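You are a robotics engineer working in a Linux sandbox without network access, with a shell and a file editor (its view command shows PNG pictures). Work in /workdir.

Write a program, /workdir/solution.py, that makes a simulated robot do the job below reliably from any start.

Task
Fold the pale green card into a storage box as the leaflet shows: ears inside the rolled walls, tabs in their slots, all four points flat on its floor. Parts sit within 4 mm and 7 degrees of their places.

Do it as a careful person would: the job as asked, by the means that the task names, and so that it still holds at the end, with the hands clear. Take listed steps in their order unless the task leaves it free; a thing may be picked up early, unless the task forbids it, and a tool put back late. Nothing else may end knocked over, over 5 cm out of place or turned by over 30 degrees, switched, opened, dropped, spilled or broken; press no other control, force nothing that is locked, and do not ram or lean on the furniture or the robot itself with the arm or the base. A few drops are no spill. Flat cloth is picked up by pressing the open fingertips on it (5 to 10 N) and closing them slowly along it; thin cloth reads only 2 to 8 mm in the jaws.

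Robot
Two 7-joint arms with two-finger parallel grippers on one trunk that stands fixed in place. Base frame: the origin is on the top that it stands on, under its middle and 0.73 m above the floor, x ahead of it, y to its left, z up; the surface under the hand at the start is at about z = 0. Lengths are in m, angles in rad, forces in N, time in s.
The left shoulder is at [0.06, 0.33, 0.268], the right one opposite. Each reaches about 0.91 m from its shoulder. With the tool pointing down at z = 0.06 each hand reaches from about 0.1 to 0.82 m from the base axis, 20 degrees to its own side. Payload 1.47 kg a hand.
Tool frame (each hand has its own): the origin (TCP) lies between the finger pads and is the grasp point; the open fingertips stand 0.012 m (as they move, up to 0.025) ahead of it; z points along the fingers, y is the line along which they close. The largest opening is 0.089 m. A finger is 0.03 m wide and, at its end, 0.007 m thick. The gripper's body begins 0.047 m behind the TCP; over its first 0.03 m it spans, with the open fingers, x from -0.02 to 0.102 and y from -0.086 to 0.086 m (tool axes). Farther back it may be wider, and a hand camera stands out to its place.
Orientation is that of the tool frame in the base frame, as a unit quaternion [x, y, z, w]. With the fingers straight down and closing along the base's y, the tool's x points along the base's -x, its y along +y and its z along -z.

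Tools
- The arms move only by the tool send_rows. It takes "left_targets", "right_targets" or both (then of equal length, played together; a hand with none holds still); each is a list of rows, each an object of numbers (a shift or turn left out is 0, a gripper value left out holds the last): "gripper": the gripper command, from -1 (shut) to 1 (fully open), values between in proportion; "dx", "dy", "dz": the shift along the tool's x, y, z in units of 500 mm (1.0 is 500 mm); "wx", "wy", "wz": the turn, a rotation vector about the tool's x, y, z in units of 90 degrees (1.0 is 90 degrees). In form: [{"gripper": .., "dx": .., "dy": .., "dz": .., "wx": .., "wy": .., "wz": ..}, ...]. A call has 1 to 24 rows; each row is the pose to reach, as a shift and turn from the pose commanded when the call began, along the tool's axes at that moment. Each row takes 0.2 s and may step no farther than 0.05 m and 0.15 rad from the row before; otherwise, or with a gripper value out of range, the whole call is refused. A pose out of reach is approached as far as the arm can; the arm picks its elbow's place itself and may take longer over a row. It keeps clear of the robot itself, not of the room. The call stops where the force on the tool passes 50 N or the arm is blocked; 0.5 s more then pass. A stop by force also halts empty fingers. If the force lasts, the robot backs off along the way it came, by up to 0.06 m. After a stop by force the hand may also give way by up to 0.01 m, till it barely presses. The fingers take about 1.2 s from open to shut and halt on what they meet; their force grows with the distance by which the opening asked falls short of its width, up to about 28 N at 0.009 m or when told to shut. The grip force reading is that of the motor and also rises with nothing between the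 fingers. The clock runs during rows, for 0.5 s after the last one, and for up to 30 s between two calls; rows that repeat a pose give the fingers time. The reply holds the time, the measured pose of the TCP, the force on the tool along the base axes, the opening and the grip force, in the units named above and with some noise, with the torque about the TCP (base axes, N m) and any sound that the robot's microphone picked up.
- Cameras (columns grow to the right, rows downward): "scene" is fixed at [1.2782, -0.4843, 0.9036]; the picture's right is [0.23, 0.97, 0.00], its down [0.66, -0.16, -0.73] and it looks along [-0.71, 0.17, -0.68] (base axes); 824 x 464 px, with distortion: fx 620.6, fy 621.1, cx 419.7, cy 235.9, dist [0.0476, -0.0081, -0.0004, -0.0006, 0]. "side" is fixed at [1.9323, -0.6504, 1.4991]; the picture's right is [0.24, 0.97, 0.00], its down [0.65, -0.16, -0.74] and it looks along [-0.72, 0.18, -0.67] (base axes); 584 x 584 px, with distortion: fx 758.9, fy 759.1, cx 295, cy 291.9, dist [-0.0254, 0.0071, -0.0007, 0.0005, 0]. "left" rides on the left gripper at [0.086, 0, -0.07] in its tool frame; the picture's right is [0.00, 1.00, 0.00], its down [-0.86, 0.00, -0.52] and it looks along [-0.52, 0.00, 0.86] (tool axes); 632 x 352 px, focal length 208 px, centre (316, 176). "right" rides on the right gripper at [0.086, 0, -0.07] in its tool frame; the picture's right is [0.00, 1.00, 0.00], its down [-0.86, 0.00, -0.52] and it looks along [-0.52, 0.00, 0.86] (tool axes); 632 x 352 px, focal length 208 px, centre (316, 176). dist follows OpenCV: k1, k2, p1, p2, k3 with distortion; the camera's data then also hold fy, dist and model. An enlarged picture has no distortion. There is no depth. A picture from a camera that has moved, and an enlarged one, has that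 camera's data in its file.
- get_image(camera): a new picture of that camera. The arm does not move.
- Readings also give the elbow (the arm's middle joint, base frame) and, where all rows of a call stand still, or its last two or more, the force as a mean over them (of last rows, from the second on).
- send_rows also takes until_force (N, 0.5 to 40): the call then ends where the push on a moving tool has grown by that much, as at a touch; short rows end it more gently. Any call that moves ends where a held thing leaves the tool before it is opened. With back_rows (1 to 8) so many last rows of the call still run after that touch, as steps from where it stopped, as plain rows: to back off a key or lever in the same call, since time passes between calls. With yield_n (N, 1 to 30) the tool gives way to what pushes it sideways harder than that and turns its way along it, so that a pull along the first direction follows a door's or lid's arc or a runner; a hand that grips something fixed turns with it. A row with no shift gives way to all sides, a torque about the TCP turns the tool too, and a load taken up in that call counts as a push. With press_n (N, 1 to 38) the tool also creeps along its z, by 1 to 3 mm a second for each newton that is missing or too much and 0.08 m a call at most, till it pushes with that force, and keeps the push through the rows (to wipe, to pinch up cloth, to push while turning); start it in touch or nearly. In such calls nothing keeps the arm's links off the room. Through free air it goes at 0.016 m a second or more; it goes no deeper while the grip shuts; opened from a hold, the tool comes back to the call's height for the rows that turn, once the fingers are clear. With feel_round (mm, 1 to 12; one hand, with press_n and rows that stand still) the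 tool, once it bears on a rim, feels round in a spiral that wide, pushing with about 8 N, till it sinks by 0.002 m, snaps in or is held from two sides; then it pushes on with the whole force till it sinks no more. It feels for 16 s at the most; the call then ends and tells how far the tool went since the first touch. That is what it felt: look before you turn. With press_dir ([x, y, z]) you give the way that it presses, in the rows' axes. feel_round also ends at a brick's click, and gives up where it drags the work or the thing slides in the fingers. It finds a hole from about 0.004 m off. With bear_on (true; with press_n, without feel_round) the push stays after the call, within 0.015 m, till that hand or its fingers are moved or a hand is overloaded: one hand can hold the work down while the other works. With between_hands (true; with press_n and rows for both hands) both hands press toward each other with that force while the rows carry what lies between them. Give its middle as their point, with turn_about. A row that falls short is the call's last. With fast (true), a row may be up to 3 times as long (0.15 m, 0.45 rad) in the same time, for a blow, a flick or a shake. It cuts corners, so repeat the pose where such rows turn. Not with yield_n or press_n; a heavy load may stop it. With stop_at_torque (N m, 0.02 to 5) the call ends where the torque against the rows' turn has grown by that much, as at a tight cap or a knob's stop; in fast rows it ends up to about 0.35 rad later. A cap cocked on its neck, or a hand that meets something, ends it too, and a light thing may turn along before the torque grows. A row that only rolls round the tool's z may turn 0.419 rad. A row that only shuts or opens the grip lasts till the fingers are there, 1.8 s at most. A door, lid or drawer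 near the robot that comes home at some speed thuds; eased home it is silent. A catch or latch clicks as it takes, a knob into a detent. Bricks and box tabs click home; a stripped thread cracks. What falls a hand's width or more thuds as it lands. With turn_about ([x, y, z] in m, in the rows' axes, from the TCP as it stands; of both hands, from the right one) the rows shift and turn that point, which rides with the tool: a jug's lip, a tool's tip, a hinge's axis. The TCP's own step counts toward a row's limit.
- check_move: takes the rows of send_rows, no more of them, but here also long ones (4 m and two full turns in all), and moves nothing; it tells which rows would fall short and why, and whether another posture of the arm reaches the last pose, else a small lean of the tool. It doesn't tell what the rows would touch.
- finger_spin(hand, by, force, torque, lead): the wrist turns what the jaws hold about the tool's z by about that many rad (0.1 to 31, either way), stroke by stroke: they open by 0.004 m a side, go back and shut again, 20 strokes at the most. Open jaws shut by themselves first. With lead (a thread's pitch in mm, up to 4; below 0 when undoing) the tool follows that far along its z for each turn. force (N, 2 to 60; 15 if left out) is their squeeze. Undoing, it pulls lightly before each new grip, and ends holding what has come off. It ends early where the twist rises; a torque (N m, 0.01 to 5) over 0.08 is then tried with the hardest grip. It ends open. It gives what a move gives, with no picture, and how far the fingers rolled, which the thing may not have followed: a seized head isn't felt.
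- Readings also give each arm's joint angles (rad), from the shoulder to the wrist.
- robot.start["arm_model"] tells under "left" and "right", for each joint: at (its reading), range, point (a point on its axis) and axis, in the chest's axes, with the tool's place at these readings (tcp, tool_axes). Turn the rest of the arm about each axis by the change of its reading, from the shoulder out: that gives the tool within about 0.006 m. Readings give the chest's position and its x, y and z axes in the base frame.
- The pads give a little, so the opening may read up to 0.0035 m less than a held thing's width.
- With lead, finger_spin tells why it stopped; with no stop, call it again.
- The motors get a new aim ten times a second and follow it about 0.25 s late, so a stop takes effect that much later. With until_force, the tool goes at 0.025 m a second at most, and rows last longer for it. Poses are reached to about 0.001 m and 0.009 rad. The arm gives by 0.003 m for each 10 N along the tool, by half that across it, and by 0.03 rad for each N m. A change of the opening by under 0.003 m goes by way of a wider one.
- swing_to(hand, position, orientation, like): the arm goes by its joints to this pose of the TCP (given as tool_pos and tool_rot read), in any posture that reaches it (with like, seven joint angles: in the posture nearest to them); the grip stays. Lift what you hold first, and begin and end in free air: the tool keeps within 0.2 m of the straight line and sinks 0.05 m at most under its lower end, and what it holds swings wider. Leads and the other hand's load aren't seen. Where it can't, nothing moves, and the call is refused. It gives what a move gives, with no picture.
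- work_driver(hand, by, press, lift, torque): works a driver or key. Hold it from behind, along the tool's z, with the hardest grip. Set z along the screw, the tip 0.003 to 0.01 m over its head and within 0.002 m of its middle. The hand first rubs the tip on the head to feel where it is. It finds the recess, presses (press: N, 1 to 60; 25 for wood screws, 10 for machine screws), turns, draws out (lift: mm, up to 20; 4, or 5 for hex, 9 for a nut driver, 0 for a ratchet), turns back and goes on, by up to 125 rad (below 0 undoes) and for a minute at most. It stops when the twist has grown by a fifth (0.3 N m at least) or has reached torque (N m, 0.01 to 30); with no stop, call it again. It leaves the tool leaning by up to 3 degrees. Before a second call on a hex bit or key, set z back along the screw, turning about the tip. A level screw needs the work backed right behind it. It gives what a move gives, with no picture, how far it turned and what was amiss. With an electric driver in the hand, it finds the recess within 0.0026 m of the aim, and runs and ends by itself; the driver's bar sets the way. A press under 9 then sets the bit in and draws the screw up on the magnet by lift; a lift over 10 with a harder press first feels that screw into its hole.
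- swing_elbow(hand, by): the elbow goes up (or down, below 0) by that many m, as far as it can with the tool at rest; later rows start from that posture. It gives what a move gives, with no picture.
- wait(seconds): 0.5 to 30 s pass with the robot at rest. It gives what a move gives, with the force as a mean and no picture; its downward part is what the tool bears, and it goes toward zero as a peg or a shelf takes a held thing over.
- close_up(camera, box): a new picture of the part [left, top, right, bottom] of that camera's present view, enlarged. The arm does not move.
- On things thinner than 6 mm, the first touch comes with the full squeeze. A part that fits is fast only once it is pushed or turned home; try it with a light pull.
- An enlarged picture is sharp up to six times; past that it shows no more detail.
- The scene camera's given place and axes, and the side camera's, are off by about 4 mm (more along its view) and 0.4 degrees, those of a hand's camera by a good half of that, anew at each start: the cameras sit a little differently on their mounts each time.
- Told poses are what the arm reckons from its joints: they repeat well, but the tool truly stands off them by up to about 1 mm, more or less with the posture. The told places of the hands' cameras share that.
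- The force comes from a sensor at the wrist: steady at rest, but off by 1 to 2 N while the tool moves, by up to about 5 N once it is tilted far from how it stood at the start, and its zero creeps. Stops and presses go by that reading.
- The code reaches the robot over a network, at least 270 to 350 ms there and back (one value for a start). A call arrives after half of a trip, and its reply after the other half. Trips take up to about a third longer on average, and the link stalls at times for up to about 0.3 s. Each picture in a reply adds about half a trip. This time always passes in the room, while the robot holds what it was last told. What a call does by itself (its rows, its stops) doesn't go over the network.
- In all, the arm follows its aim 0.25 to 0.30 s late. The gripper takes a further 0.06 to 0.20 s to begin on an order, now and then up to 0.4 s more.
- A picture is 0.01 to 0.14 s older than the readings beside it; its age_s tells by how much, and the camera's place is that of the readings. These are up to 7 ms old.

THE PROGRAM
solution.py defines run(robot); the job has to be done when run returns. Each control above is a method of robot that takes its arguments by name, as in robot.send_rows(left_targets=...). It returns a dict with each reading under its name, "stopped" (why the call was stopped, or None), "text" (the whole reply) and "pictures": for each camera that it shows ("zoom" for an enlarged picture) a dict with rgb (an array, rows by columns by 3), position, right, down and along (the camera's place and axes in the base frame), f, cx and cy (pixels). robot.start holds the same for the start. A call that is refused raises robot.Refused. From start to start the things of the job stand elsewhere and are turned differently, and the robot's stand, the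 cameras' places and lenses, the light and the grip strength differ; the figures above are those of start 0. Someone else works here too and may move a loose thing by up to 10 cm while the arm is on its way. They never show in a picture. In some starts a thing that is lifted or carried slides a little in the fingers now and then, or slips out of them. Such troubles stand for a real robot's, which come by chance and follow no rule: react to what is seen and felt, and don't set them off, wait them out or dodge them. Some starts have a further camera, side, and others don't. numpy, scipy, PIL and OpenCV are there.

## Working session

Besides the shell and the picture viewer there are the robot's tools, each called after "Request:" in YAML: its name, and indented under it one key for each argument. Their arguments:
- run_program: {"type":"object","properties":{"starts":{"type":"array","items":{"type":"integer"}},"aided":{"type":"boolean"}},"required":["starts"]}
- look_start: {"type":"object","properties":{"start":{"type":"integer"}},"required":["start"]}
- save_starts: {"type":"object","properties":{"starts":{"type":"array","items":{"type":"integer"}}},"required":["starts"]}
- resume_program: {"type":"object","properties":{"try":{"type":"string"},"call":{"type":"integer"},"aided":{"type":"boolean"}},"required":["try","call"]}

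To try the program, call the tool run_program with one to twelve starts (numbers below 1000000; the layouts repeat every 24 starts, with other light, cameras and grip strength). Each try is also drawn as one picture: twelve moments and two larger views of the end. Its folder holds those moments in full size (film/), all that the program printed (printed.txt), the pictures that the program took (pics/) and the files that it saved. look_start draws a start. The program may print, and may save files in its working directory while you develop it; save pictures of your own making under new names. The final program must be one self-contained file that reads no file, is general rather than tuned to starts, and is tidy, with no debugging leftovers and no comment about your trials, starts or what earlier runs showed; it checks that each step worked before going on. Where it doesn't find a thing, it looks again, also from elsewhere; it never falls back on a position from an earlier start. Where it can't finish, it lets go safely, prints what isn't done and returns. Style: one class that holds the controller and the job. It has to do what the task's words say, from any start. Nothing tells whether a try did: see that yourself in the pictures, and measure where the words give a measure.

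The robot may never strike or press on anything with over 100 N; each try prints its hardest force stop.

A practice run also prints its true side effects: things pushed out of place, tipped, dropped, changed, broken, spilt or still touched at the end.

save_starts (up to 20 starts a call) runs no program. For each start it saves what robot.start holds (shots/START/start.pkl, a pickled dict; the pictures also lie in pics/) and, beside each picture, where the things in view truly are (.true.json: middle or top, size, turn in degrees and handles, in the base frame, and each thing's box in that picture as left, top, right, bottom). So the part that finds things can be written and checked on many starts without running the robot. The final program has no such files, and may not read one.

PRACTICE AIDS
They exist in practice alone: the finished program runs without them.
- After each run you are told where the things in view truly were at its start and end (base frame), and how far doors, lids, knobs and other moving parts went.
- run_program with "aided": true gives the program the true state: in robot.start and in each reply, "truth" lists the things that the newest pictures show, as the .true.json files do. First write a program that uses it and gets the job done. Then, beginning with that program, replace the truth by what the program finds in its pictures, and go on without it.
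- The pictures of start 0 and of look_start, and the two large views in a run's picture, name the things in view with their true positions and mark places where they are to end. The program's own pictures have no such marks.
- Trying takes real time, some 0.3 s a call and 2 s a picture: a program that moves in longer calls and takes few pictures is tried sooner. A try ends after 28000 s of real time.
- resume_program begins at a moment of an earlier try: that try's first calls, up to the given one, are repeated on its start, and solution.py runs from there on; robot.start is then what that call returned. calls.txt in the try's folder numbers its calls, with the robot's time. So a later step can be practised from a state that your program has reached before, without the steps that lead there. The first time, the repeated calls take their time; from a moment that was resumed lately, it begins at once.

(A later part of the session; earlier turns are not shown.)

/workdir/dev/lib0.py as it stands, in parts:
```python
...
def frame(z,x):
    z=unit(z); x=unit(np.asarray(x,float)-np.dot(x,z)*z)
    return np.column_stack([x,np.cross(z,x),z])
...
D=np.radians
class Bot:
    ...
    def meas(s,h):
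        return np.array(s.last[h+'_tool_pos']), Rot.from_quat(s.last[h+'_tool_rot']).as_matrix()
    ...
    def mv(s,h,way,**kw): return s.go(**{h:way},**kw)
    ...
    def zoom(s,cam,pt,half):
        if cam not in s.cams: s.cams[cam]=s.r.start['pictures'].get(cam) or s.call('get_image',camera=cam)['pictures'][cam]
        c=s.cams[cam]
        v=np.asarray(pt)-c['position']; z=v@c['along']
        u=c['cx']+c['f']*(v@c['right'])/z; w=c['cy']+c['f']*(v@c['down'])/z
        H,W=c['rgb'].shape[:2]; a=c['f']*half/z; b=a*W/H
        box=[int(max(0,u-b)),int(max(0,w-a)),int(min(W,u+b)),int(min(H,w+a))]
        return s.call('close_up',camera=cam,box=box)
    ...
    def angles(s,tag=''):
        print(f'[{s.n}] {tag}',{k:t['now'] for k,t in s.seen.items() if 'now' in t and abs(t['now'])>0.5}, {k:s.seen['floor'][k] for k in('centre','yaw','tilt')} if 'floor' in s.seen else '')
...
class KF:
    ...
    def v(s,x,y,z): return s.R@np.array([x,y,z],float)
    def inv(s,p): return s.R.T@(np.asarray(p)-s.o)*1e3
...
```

```bash
cd /workdir; ls; ls runs | tail -8; cat dev/b.sh; cat dev/lib0.py
```

```text
dev
pics
runs
shots
solution.py
start0
summ.py
015_start1
016_start1
017_start1
018_start1
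019_start1
020_start1
021_start1
022_start1
#!/bin/bash
cat /workdir/dev/lib0.py "$@" > /workdir/solution.py
import numpy as np, cv2, pickle
from scipy.spatial.transform import Rotation as Rot, Slerp
np.set_printoptions(precision=4, suppress=True, linewidth=160)
UP=np.array([0,0,1.])
def unit(v):
    v=np.asarray(v,float); return v/np.linalg.norm(v)
def frame(z,x):
    z=unit(z); x=unit(np.asarray(x,float)-np.dot(x,z)*z)
    return np.column_stack([x,np.cross(z,x),z])
def rotv(v): return Rot.from_rotvec(v).as_matrix()
def logm(R): return Rot.from_matrix(R).as_rotvec()
def rz(a): return rotv([0,0,a])
D=np.radians
class Bot:
    def __init__(s,robot):
        s.r=robot; s.last=robot.start; s.cmd={}; s.n=0; s.truth={}; s.cams={}
        s.note(robot.start)
        for h in ('left','right'): s.sync(h)
    def meas(s,h):
        return np.array(s.last[h+'_tool_pos']), Rot.from_quat(s.last[h+'_tool_rot']).as_matrix()
    def sync(s,h): s.cmd[h]=s.meas(h)
    def note(s,rep):
        if 'left_tool_pos' in rep or 'right_tool_pos' in rep: s.last={**s.last,**rep}
        tr=rep.get('truth')
        if tr:
            if isinstance(tr,dict): tr=tr.get('things',tr)
            s.seen={t['name'].replace('pale green storage box','').strip() or 'floor':t for t in tr}
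            s.truth.update(s.seen)
        return rep
    def call(s,name,**kw):
        s.n+=1
        rep=s.note(getattr(s.r,name)(**kw))
        ex=[l for l in rep['text'].split('\n') if l and not l.startswith(('time_s','left_','right_','chest','left joints allow','right joints allow')) and 'cx and cy' not in l]
        ex=[l for l in ex if l!='taken' and 'by as much as was asked' not in l]
        if ex: print(f'<{s.n}>',' | '.join(ex)[:400])
        return rep
    def row(s,h,p,R,g):
        p0,R0=s.cmd[h]
        d=R0.T@(p-p0)/0.5; w=logm(R0.T@R)/(np.pi/2)
        r=dict(dx=d[0],dy=d[1],dz=d[2],wx=w[0],wy=w[1],wz=w[2])
        if g is not None: r['gripper']=g
        return {k:float(v) for k,v in r.items()}
    def dense(s,h,way,step,turn):
        out=[]; p0,R0=s.cmd[h]
        for w in way:
            p,R=np.asarray(w[0],float),w[1]; g=w[2] if len(w)>2 else None
            dw=logm(R0.T@R)
            n=max(1,int(np.ceil(max(np.linalg.norm(p-p0)/step,np.linalg.norm(dw)/turn)-1e-9)))
            for i in range(1,n+1): out.append((p0+(p-p0)*i/n,R0@rotv(dw*i/n),g))
            p0,R0=p,R
        return out
    def go(s,step=0.04,turn=0.13,left=None,right=None,**kw):
        paths={h:s.dense(h,w,step,turn) for h,w in (('left',left),('right',right)) if w}
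        n=max(map(len,paths.values()))
        for h in paths: paths[h]+= [paths[h][-1]]*(n-len(paths[h]))
        for i in range(0,n,24):
            p0s=dict(s.cmd)
            rep=s.call('send_rows',**{h+'_targets':[s.row(h,*w) for w in P[i:i+24]] for h,P in paths.items()},**kw)
            for h,P in paths.items():
                s.cmd[h]=P[i:i+24][-1][:2]
                off=np.linalg.norm(s.meas(h)[0]-s.cmd[h][0])
                if off>0.004 and not rep['stopped'] and 'press_n' not in kw: print('OFF',h,off,s.last[h+'_joint angles'])
                if 'press_n' in kw or (off>0.004 and not rep['stopped']): s.sync(h)
                elif rep['stopped']:
                    m=s.meas(h)[0]; Q=[p0s[h]]+[w[:2] for w in P[i:i+24]]; best=None
                    for (a,Ra),(c,Rc) in zip(Q,Q[1:]):
                        f=np.clip((m-a)@(c-a)/max((c-a)@(c-a),1e-12),0,1); x=a+f*(c-a); e=np.linalg.norm(x-m)
                        if best is None or e<best[0]: best=(e,x,Ra@rotv(f*logm(Ra.T@Rc)))
                    s.cmd[h]=best[1:]
            if rep['stopped'] or 'out of reach' in rep['text']: break
        return rep
    def mv(s,h,way,**kw): return s.go(**{h:way},**kw)
    def grip(s,h,g): return s.mv(h,[(*s.cmd[h],g)])
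    def show(s,h,tag=''):
        p,R=s.meas(h); L=s.last
        print(f"[{s.n}] {tag} {h} t={L['time_s']} err={((p-s.cmd[h][0])*1e3).round(1)} F={L[h+'_force']} o={L[h+'_opening']}")
    def zoom(s,cam,pt,half):
        if cam not in s.cams: s.cams[cam]=s.r.start['pictures'].get(cam) or s.call('get_image',camera=cam)['pictures'][cam]
        c=s.cams[cam]
        v=np.asarray(pt)-c['position']; z=v@c['along']
        u=c['cx']+c['f']*(v@c['right'])/z; w=c['cy']+c['f']*(v@c['down'])/z
        H,W=c['rgb'].shape[:2]; a=c['f']*half/z; b=a*W/H
        box=[int(max(0,u-b)),int(max(0,w-a)),int(min(W,u+b)),int(min(H,w+a))]
        return s.call('close_up',camera=cam,box=box)
    def hz(s,h,pt,half):
        p,R=s.meas(h); c=p+R@[0.086,0,-0.07]; v=R.T@(np.asarray(pt)-c); z=v@[-.517,0,.856]
        u=316+208*v[1]/z; w=176+208*(v@[-.856,0,-.517])/z; a=max(30,208*half/z); bb=a*632/352
        return s.call('close_up',camera=h,box=[int(max(0,u-bb)),int(max(0,w-a)),int(min(632,u+bb)),int(min(352,w+a))])
    def angles(s,tag=''):
        print(f'[{s.n}] {tag}',{k:t['now'] for k,t in s.seen.items() if 'now' in t and abs(t['now'])>0.5}, {k:s.seen['floor'][k] for k in('centre','yaw','tilt')} if 'floor' in s.seen else '')
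def tipof(o): return np.sqrt(.055**2-(o/2-.009)**2)-.0299
def gcmd(o): return float(np.clip(o/0.0888*2-1,-1,1))
ZB=0.009
class KF:
    "card frame: x along the working flap, z up from the board"
    def __init__(s,c,ang):
        s.o=np.array([c[0],c[1],ZB]); s.R=rz(ang); s.ang=ang
    def p(s,x,y,z): return s.o+s.R@np.array([x,y,z])*1e-3
    def v(s,x,y,z): return s.R@np.array([x,y,z],float)
    def inv(s,p): return s.R.T@(np.asarray(p)-s.o)*1e3
    def tool(s,r,z,t,o,side,cam=1,y=0):
        "pose that puts the end of the outer (side=1) / inner (-1) pad or the middle (0) at (r,z); t tilt deg"
        t=D(t); zt=s.v(-np.sin(t),0,-np.cos(t)); n=s.v(np.cos(t),0,-np.sin(t))
        return s.p(r,y,z)-zt*tipof(o*1e-3)-n*side*o*0.5e-3, frame(zt,s.v(0,cam,0))
def chain(w,be):
    w,be=D(w),D(be); e=lambda a:np.array([np.cos(a),np.sin(a)])
    return np.array([55,1.])+50*e(w)+5*e(w+be/2)+47*e(w+be)
def rod(a,t):
    K=np.array([[0,-a[2],a[1]],[a[2],0,-a[0]],[-a[1],a[0],0]]); return np.eye(3)+np.sin(t)*K+(1-np.cos(t))*K@K
class Arm:
    def __init__(s,h,st):
        m=st['arm_model'][h]; o=np.array(st['chest position'])
        s.q0=np.array(m['at']); s.lim=np.array(m['range']); s.pt=np.array(m['point'])+o
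        s.ax=np.array(m['axis']); s.ax/=np.linalg.norm(s.ax,axis=1)[:,None]; s.tcp=np.array(m['tcp'])+o; s.R=np.array(m['tool_axes']).T
    def fk(s,q):
        R=np.eye(3); t=np.zeros(3); pts=[];axs=[]
        for i in range(7):
            pts.append(R@s.pt[i]+t); axs.append(R@s.ax[i])
            r=rod(s.ax[i],q[i]-s.q0[i]); t=t+R@(s.pt[i]-r@s.pt[i]); R=R@r
        return R@s.tcp+t,R@s.R,np.array(pts),np.array(axs)
    def ik(s,p,R,q=None,it=100,up=0.0):
        if q is None:
            d=p-s.pt[0]; q=np.array([np.arctan2(d[1],d[0])*s.ax[0][2],0.5,0,1.6,0,1.0,0])
            Q=s.fk(q)[1]; M=Q.T@R; q[6]=np.arctan2(M[1,0]-M[0,1],M[0,0]+M[1,1])*np.sign(s.ax[6]@s.R[:,2])
        q=np.array(q,float)
        for _ in range(it):
            P,Q,pts,axs=s.fk(q)
            e=np.r_[p-P,0.3*logm(R@Q.T)]
            J=np.vstack([np.cross(axs,P-pts).T,0.3*axs.T])
            dq=J.T@np.linalg.solve(J@J.T+2e-4*np.eye(6),e)
            if up:
                g=np.r_[np.cross(axs[:3],pts[3]-pts[:3])[:,2],0,0,0,0]; dq+=up*(np.eye(7)-np.linalg.pinv(J)@J)@g
            dq*=min(1,0.3/np.abs(dq).max())
            q=np.clip(q+dq,s.lim[:,0]+0.03,s.lim[:,1]-0.03)
            if np.abs(dq).max()<1e-4: break
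        return q,np.linalg.norm(e)
def swing(b,h,p,R):
    q,e=Arm(h,b.r.start).ik(np.array(p),R,up=1.0); print('swing',h,q,round(e,4))
    b.call('swing_to',hand=h,position=list(map(float,p)),orientation=list(map(float,Rot.from_matrix(R).as_quat())),like=list(map(float,q))); b.sync(h); b.cmd[h]=(np.array(p),R)
    print(b.last[h+'_joint angles'])
LOC={'floor':(0,0),'left wall':(80,0),'right wall':(-80,0),'left rim':(107.5,0),'right rim':(-107.5,0),'back wall':(0,-80),'front wall':(0,80),'back rim':(0,-107.5),'front rim':(0,107.5),'left inner wall':(133.5,0),'right inner wall':(-133.5,0),'back inner wall':(0,-133.5),'front inner wall':(0,133.5)}
PIV={'left wall':(55,0),'right wall':(-55,0),'back wall':(0,-55),'front wall':(0,55)}
def pose(b,turn=0):
    "card frame from truth: x along the 'left' flap, turned by turn deg"
    T=b.seen; A=[];B=[]
    for k,t in T.items():
        side=k.split()[0]
        if k in PIV: A.append(PIV[k]); B.append(t['pivot'])
        flat=all(abs(T.get(side+n,{'now':9})['now'])<1.5 for n in (' wall',)) and abs(t.get('now',0))<1.5
        if k in LOC and (k=='floor' or flat): A.append(LOC[k]); B.append(t['centre'])
    A=np.array([complex(*a) for a in A])*1e-3; B=np.array([complex(*a[:2]) for a in B])
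    r=np.sum((B-B.mean())*np.conj(A-A.mean())); r/=abs(r); c=B.mean()-r*A.mean()
    return KF([c.real,c.imag],np.angle(r)+D(turn))
FLIP=rz(np.pi)
def track(arm,q,path):
    "worst joint margin when the path is followed from q"
    m=9; p0,R0=path[0][:2]
    for w in path:
        p,R=w[:2]; dw=logm(R0.T@R); n=int(max(np.linalg.norm(p-p0)/0.05,np.linalg.norm(dw)/0.2))+1
        for i in range(1,n+1):
            q,e=arm.ik(p0+(p-p0)*i/n,R0@rotv(dw*i/n),q,it=12)
            m=min(m,np.minimum(q-arm.lim[:,0],arm.lim[:,1]-q).min() if e<1e-3 else -e)
        p0,R0=p,R
    return m,q
def canon(arm,p,R):
    best=None
    for j7 in (None,-2,2):
        q=None
        if j7 is not None: q=q0.copy(); q[6]=j7
        q,e=arm.ik(p,R,q,up=1.0)
        if j7 is None: q0=q
        s=e*100+0.1*abs(q[4])+0.1*abs(q[2])
        if best is None or s<best[0]: best=(s,q,e)
        if e<1e-4 and abs(q[2])<0.3: break
    return best[1:]
def travel(b,h,q,p,R):
    arm=Arm(h,b.r.start); q0=np.array(b.last[h+'_joint angles']); n=int(np.abs(q-q0).max()/0.12)+1
    p0,R0=b.cmd[h]; a,Ra=arm.fk(q0)[:2]; way=[]
    for i in range(1,n):
        P,Q=arm.fk(q0+(q-q0)*i/n)[:2]; P=P+(p0-a)*(1-i/n); P[2]=max(P[2],min(p0[2],p[2])); way.append((P,Q))
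    b.mv(h,way+[(p,R)],step=0.048,turn=0.145)
    d=np.abs(np.array(b.last[h+'_joint angles'])-q)
    if d.max()>0.35:
        print('posture off',np.array(b.last[h+'_joint angles']).round(2),q.round(2))
        b.call('swing_to',hand=h,position=list(map(float,p)),orientation=list(map(float,Rot.from_matrix(R).as_quat())),like=list(map(float,q))); b.cmd[h]=(np.array(p),R)
def choose(b,h,paths,show=True):
    arm=Arm(h,b.r.start); out=[]; now=np.array(b.last[h+'_joint angles'])
    for i,P in enumerate(paths):
        q,e=canon(arm,*P[0][:2]); m,_=track(arm,q,P); out.append((m if e<1e-3 else -1,i,q))
    m,i,q=max(out,key=lambda o:min(o[0],0.4)-0.01*np.abs(o[2]-now).max())
    if show: print('choose',[round(float(o[0]),2) for o in out],i,q.round(2))
    travel(b,h,q,*paths[i][0][:2]); return i
def begin(b,h,path,show=True):
    Fs=[np.eye(3),FLIP]
    return Fs[choose(b,h,[[(w[0],w[1]@F) for w in path] for F in Fs],show)]
def top(b,h,pt,z=0.27,tag='',t=25):
    "look down at pt"
    paths=[]
    for a in range(0,360,45):
        r=rz(D(a))[:,0]; R=frame(-UP*np.cos(D(t))+r*np.sin(D(t)),r)
        paths.append([(np.array([pt[0],pt[1],0])-R@[-.517,0,.856]*z-R@[0.086,0,-0.07],R)])
    choose(b,h,paths,show=False); b.call('get_image',camera=h); b.angles(tag)
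```

```bash
cd /workdir; cat dev/e8.py; cat dev/e6.py
```

```text
def run(robot):
    b=Bot(robot); W,H='left','right'
    K=KF([0.385,0.436],D(89))
    def fin(r,z,t=0,y=3.5):
        t=D(t); R=frame(K.v(-np.sin(t),0,-np.cos(t)),K.v(1,0,0))
        return K.p(r,y,z)-R[:,2]*0.0244+0.015*R[:,0],R
    def look(tag,half=0.04):
        p,R=b.meas(W); b.hz(W,p+R[:,2]*0.025,half); b.angles(tag)
    def at(tag):
        p,R=b.meas(W); q=K.inv(p+R[:,2]*0.0244-0.015*R[:,0])
        print(tag,q.round(1),'F',(K.R.T@np.array(b.last.get(W+'_mean force',b.last[W+'_force']))).round(2))
    b.mv(W,[(*fin(210,80,0),-1),fin(210,6,0)]); at('pre'); print(b.last['left_joint angles'])
    b.mv(W,[fin(210,-5,0)],until_force=1.5,step=0.001); at('touch')
    dz=(b.cmd[W][0]-fin(210,0,0)[0])[2]*1e3; print('dz',dz)
    for over in (0.5,1.5,3):
        b.mv(W,[fin(207,dz+3,0)]+[fin(207,dz-0.3,0)]*4); at('down')
        b.mv(W,[fin(202-over,dz-0.3,0)]*5,step=0.001); at(f'in{over}')
        b.mv(W,[fin(202-over-0.5,dz+3,0)]*4,step=0.001); at('3')
        b.mv(W,[fin(202-over-1,dz+10,0)]*4,step=0.002); at('10'); look('10')
        b.mv(W,[fin(207,dz+10,0)]*2,step=0.003)
    look('end')
def run(robot):
    b=Bot(robot); W,H='left','right'
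    T=b.truth; K=KF(T['floor']['centre'],D(T['floor']['yaw']+180))
    J=lambda h: print(h,b.last[h+'_joint angles'],b.last[h+'_elbow'])
    def look(tag,half=0.09,z=50,x=50):
        b.zoom('scene',K.p(x,0,z),half); b.angles(tag)
    cam=1
    b.mv(W,[(*K.tool(215,150,4,60,1,cam),gcmd(0.06))]); J(W)
    # holder
    az=unit([0.06,-0.33,0]-K.o*[1,1,0]); t=D(40)
    zt=-az*np.sin(t)-UP*np.cos(t); RH=frame(zt,-np.cross(UP,az))
    hp=lambda z: K.p(-35,0,z)-zt*0.0244
    b.mv(H,[([0.25,0.0,0.35],b.cmd[H][1],-1)])
    swing(b,H,[0.29,0.2,0.25],RH)
    b.mv(H,[(hp(100)+0.03*az,RH)]); J(H); b.show(H)
    b.call('get_image',camera='scene'); b.angles(); K=KF(T['floor']['centre'],D(T['floor']['yaw']+180))
    b.mv(H,[(hp(22),RH)]); J(H); b.show(H)
    b.mv(H,[(hp(0),RH)],until_force=2,step=0.001); b.show(H)
    b.mv(H,[b.cmd[H]]*4,press_n=6,press_dir=list(map(float,RH.T@-UP)),bear_on=True); b.show(H)
    b.mv(W,[K.tool(212,8,4,60,1,cam)]); J(W); b.show(W)
    b.mv(W,[K.tool(212,-5,4,60,1,cam)],until_force=1.5,step=0.001); b.show(W)
    dz=(b.meas(W)[0]-K.tool(212,0,4,60,1,cam)[0])[2]*1e3; print('dz',dz)
    z0=dz+0.3
    b.mv(W,[K.tool(206,z0,4,60,1,cam)]*2)
    b.mv(W,[K.tool(196,z0,4,60,1,cam)],until_force=1.5,step=0.0005); b.show(W)
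    r0=K.inv(b.meas(W)[0]-K.tool(0,z0,4,60,1,cam)[0]+K.o)[0]; print('r0',r0)
    look('edge',x=150,z=10)
    L=r0-55
    def arc(a,dr,t): return K.tool(55+(L-dr)*np.cos(D(a)),z0+(L-dr)*np.sin(D(a)),t,60,1,cam)
    b.mv(W,[arc(0,0.6,4),arc(2,0.9,4),arc(5,1.5,10),arc(10,3,20)],step=0.003,turn=0.04); b.show(W); look('a10',x=150)
    b.mv(W,[arc(15,4.5,28),arc(20,7,30),arc(30,14,30)],step=0.006,turn=0.06); b.show(W); look('a30',x=130)
    b.mv(W,[arc(40,20,30),arc(50,24,28),arc(58,25,20)],step=0.008,turn=0.06); b.show(W); look('a58',x=100,z=80)
    b.grip(W,-1); b.show(W); look('pinch',x=90,z=80)
    b.call('get_image',camera=W)
```

View /workdir/start0/pics/000_scene.png

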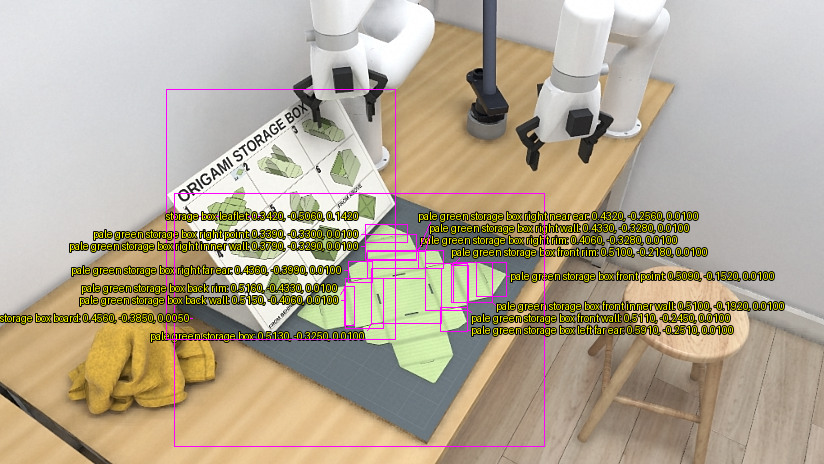

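View /workdir/pics/leaf.png

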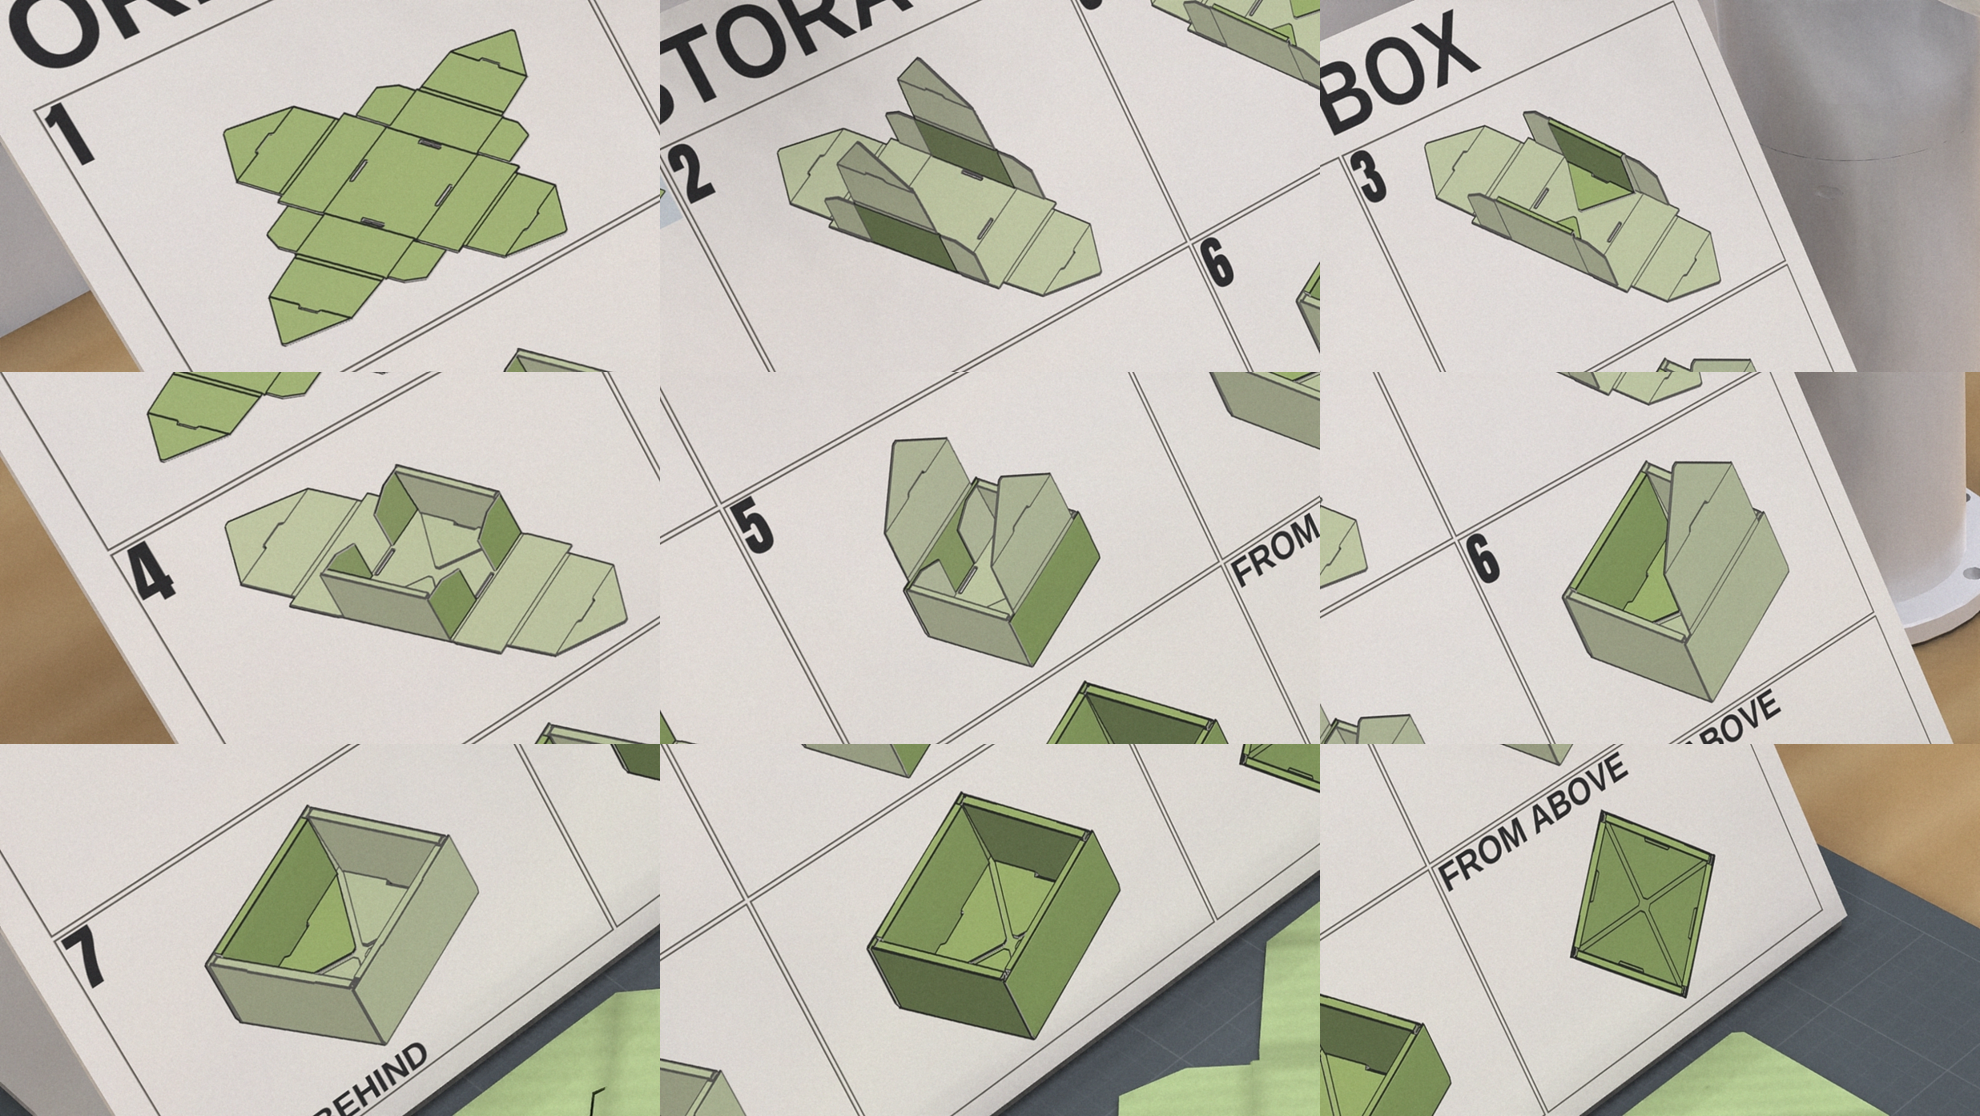

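```bash
cd /workdir; ls runs/022_start1 runs/022_start1/pics; cat runs/022_start1/printed.txt | cut -c1-260 | head -50; cat dev/mont.py
```

```text
runs/022_start1:
calls.txt
film
film.png
pics
printed.txt
solution.py

runs/022_start1/pics:
021_zoom.json
021_zoom.png
029_zoom.json
029_zoom.png
037_zoom.json
037_zoom.png
039_zoom.json
039_zoom.png
pre [210.2   3.7   6.5] F [0.12 0.27 0.23]
[-0.995, 0.309, 0.197, 2.264, -0.113, 0.581, 0.841]
touch [210.2   3.6  -0.1] F [0.12 0.27 0.23]
dz -0.09999999999999593
down [206.9   3.7  -0.1] F [0.2  0.18 0.11]
in0.5 [202.2   3.6  -0.3] F [2.29 0.1  0.64]
3 [202.3   3.8   2.6] F [ 3.02 -0.34 -0.08]
10 [201.6   3.9   9.5] F [ 3.25  0.86 -0.03]
[7] 10 {'left point': 1.8, 'left inner wall': 2.1, 'left rim': 2.1} {'centre': [0.385, 0.436, 0.01], 'yaw': -91.0, 'tilt': 0}
down [207.2   3.8  -0.1] F [0.34 0.28 1.1 ]
in1.5 [202.1   3.6   0.1] F [ 4.06  0.73 -0.2 ]
3 [201.8   4.    3.2] F [ 3.7  -0.17  0.13]
10 [200.7   3.6  10.4] F [ 2.94 -0.06  0.4 ]
[13] 10 {'left point': 4.2, 'left inner wall': 3.6, 'left rim': 3.5} {'centre': [0.385, 0.436, 0.01], 'yaw': -91.0, 'tilt': 0}
down [206.5   3.5  -0.3] F [-0.31  0.52  1.39]
in3 [202.    3.4   0.8] F [4.98 0.53 0.19]
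3 [201.6   3.2   3.7] F [5.09 0.55 0.13]
10 [200.7   3.4  10.4] F [4.72 0.65 0.34]
[19] 10 {'left point': 6.9, 'left inner wall': 3.3, 'left rim': 2.9} {'centre': [0.385, 0.436, 0.01], 'yaw': -91.0, 'tilt': 0}
[21] end {'left point': 1.3, 'left inner wall': 1.0, 'left rim': 0.9} {'centre': [0.385, 0.436, 0.01], 'yaw': -91.0, 'tilt': 0}
import sys,glob
from PIL import Image, ImageDraw
def mont(files,out,cols=3,w=640):
    ims=[Image.open(f).convert('RGB') for f in files]
    h=max(int(i.height*w/i.width) for i in ims)
    h=min(h,int(w*0.7))
    W=Image.new('RGB',(cols*w,h*((len(ims)+cols-1)//cols)))
    for k,(i,f) in enumerate(zip(ims,files)):
        sc=min(w/i.width,h/i.height); i=i.resize((int(i.width*sc),int(i.height*sc)),Image.LANCZOS)
        ImageDraw.Draw(i).text((3,3),f.split('/')[-1],fill=(255,0,0))
        W.paste(i,((k%cols)*w,(k//cols)*h))
    W.save(out)
if __name__=='__main__':
    mont(sys.argv[3:],'/workdir/pics/m.png',int(sys.argv[1]),int(sys.argv[2]))
```

```bash
cd /workdir; cat > dev/e14.py <<'EOF'
def run(robot):
    b=Bot(robot); W,H='left','right'
    K=KF([0.385,0.436],D(89))
    def fin(r,z,t=0,y=3.5):
        t=D(t); R=frame(K.v(-np.sin(t),0,-np.cos(t)),K.v(1,0,0))
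        return K.p(r,y,z)-R[:,2]*0.0244+0.015*R[:,0],R
    def look(tag,x=90,z=60,half=0.11):
        b.zoom('scene',K.p(x,0,z),half); b.angles(tag)
    def at(tag):
        p,R=b.meas(W); q=K.inv(p+R[:,2]*0.0244-0.015*R[:,0])
        print(tag,q.round(1),'F',(K.R.T@np.array(b.last.get(W+'_mean force',b.last[W+'_force']))).round(2))
    b.mv(W,[(*fin(210,80,0),-1),fin(210,6,0)]); at('pre')
    b.mv(W,[fin(210,-5,0)],until_force=1.5,step=0.001); at('touch')
    dz=(b.cmd[W][0]-fin(210,0,0)[0])[2]*1e3; print('dz',dz)
    b.mv(W,[fin(207,dz+3,0)]+[fin(207,dz-0.3,0)]*4)
    b.mv(W,[fin(200.5,dz-0.3,0)]*3,step=0.001); at('in')
    def arc(a):
        L=145.5-0.25*a
        return fin(55+L*np.cos(D(a)),dz-0.3+L*np.sin(D(a)))
    b.mv(W,[arc(a) for a in (1,2,3,5,7,10,13,16,20)],step=0.008); at('20'); look('20',x=130,z=30)
    b.mv(W,[arc(a) for a in (25,30,35,40,45)],step=0.008); at('45'); look('45')
    b.mv(W,[fin(135,103),fin(115,110),fin(95,112)],step=0.01); at('70'); look('70')
    b.mv(W,[fin(60,112),fin(30,108)],step=0.01); at('100'); look('100')
    b.mv(W,[fin(100,130),fin(120,200)]); look('free')
EOF
dev/b.sh dev/e14.py
```

```text
(no output)
```

Request:
resume_program:
  try: "012_start1"
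  call: 8
  aided: true

```text
start 1: the program ran to its end; ended at 43 s after 15 calls; force stops 0; side effects: storage is still touched; picture: runs/023_start1/film.png
truly, at the start (base frame, m): pale green storage box middle [0.385, 0.436, 0.01], turned -91.0 degrees; pale green storage box left wall middle [0.386, 0.516, 0.01], turned to -0.0 degrees (shut 90.0, open 0.0); pale green storage box left rim middle [0.386, 0.543, 0.01], turned to -0.0 degrees (shut 90.0, open 0.0); pale green storage box left near ear middle [0.458, 0.514, 0.01], turned to -0.0 degrees (shut 90.0, open 0.0); pale green storage box left inner wall middle [0.387, 0.569, 0.01], turned to -0.0 degrees (shut 90.0, open 0.0); pale green storage box back wall middle [0.465, 0.435, 0.01], turned to -0.0 degrees (shut 90.0, open 0.0); pale green storage box left far ear middle [0.314, 0.516, 0.01], turned to -0.0 degrees (shut 90.0, open 0.0); pale green storage box back rim middle [0.492, 0.434, 0.01], turned to -0.0 degrees (shut 90.0, open 0.0); pale green storage box left point middle [0.387, 0.61, 0.01], turned to -0.0 degrees (shut -90.0, open 0.0); pale green storage box front wall middle [0.305, 0.437, 0.01], turned to -0.0 degrees (shut 90.0, open 0.0); pale green storage box back inner wall middle [0.519, 0.434, 0.01], turned to -0.0 degrees (shut 90.0, open 0.0); storage box board middle [0.442, 0.377, 0.005], turned -136.0 degrees; pale green storage box front rim middle [0.277, 0.437, 0.01], turned to -0.0 degrees (shut 90.0, open 0.0); pale green storage box right wall middle [0.384, 0.356, 0.01], turned to -0.0 degrees (shut 90.0, open 0.0); pale green storage box right far ear middle [0.456, 0.355, 0.01], turned to -0.0 degrees (shut 90.0, open 0.0); pale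 green storage box front inner wall middle [0.251, 0.438, 0.01], turned to -0.0 degrees (shut 90.0, open 0.0)
truly, at the end (base frame, m): pale green storage box middle [0.385, 0.436, 0.01], turned -91.0 degrees; pale green storage box right wall middle [0.384, 0.356, 0.01], turned to 0.0 degrees (shut 90.0, open 0.0); pale green storage box right rim middle [0.383, 0.328, 0.01], turned to -0.0 degrees (shut 90.0, open 0.0); storage box board middle [0.442, 0.377, 0.005], turned -136.0 degrees; pale green storage box right near ear middle [0.312, 0.358, 0.01], turned to 0.0 degrees (shut 90.0, open 0.0); pale green storage box right far ear middle [0.456, 0.355, 0.01], turned to 0.0 degrees (shut 90.0, open 0.0); pale green storage box right inner wall middle [0.383, 0.302, 0.01], turned to -0.0 degrees (shut 90.0, open 0.0); pale green storage box front wall middle [0.305, 0.437, 0.01], turned to 0.0 degrees (shut 90.0, open 0.0); pale green storage box back wall middle [0.465, 0.435, 0.01], turned to 0.0 degrees (shut 90.0, open 0.0); pale green storage box front rim middle [0.277, 0.438, 0.01], turned to -0.0 degrees (shut 90.0, open 0.0); pale green storage box back rim middle [0.492, 0.434, 0.01], turned to -0.0 degrees (shut 90.0, open 0.0); pale green storage box right point middle [0.382, 0.262, 0.01], turned to 0.0 degrees (shut -90.0, open 0.0); pale green storage box left wall middle [0.386, 0.516, 0.01], turned to 0.4 degrees (shut 90.0, open 0.0); pale green storage box front inner wall middle [0.251, 0.438, 0.01], turned to -0.0 degrees (shut 90.0, open 0.0); pale green storage box left far ear middle [0.314, 0.516, 0.01], turned to 0.0 degrees (shut 90.0, open 0.0); pale green storage box back inner wall middle [0.519, 0.434, 0.01], turned to -0.0 degrees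 (shut 90.0, open 0.0)
truly, parts that move: pale green storage box left wall turns from 90 (shut) to 0 (open) degrees: -0 at the start, -0 to 0.4 on the way, 0.4 at the end; pale green storage box left rim turns from 90 (shut) to 0 (open) degrees: -0 at the start, -0.4 to 8.5 on the way, -0.4 at the end; pale green storage box left near ear turns from 90 (shut) to 0 (open) degrees: -0 at the start, -0 to -0 on the way, -0 at the end; pale green storage box left inner wall turns from 90 (shut) to 0 (open) degrees: -0 at the start, -0.4 to 8.9 on the way, -0.4 at the end; pale green storage box back wall turns from 90 (shut) to 0 (open) degrees: -0 at the start, -0 to -0 on the way, 0 at the end; pale green storage box left far ear turns from 90 (shut) to 0 (open) degrees: -0 at the start, -0 to -0 on the way, 0 at the end; pale green storage box back rim turns from 90 (shut) to 0 (open) degrees: -0 at the start, -0 to -0 on the way, -0 at the end; pale green storage box left point turns from -90 (shut) to 0 (open) degrees: -0 at the start, -0 to 27.3 on the way, 8.7 at the end
pre [210.2   3.7   6.5] F [0.12 0.27 0.23]
touch [210.2   3.6  -0.1] F [0.12 0.27 0.23]
dz -0.09999999999999593
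in [202.1   3.5  -0.1] F [ 4.31  0.71 -0.02]
20 [186.7   3.7  47.6] F [ 4.31  0.71 -0.02]
[7] 20 {'left point': 27.0, 'left inner wall': 8.9, 'left rim': 8.4} {'centre': [0.385, 0.436, 0.01], 'yaw': -91.0, 'tilt': 0}
45 [149.4   4.   94.8] F [ 4.31  0.71 -0.02]
[9] 45 {'left point': 8.7} {'centre': [0.385, 0.436, 0.01], 'yaw': -91.0, 'tilt': 0}
70 [ 94.4   3.7 112. ] F [ 4.31  0.71 -0.02]
[11] 70 {} {'centre': [0.385, 0.436, 0.01], 'yaw': -91.0, 'tilt': 0}
100 [ 30.    4.4 107.8] F [ 4.31  0.71 -0.02]
[13] 100 {} {'centre': [0.385, 0.436, 0.01], 'yaw': -91.0, 'tilt': 0}
[15] free {} {'centre': [0.385, 0.436, 0.01], 'yaw': -91.0, 'tilt': 0}
```

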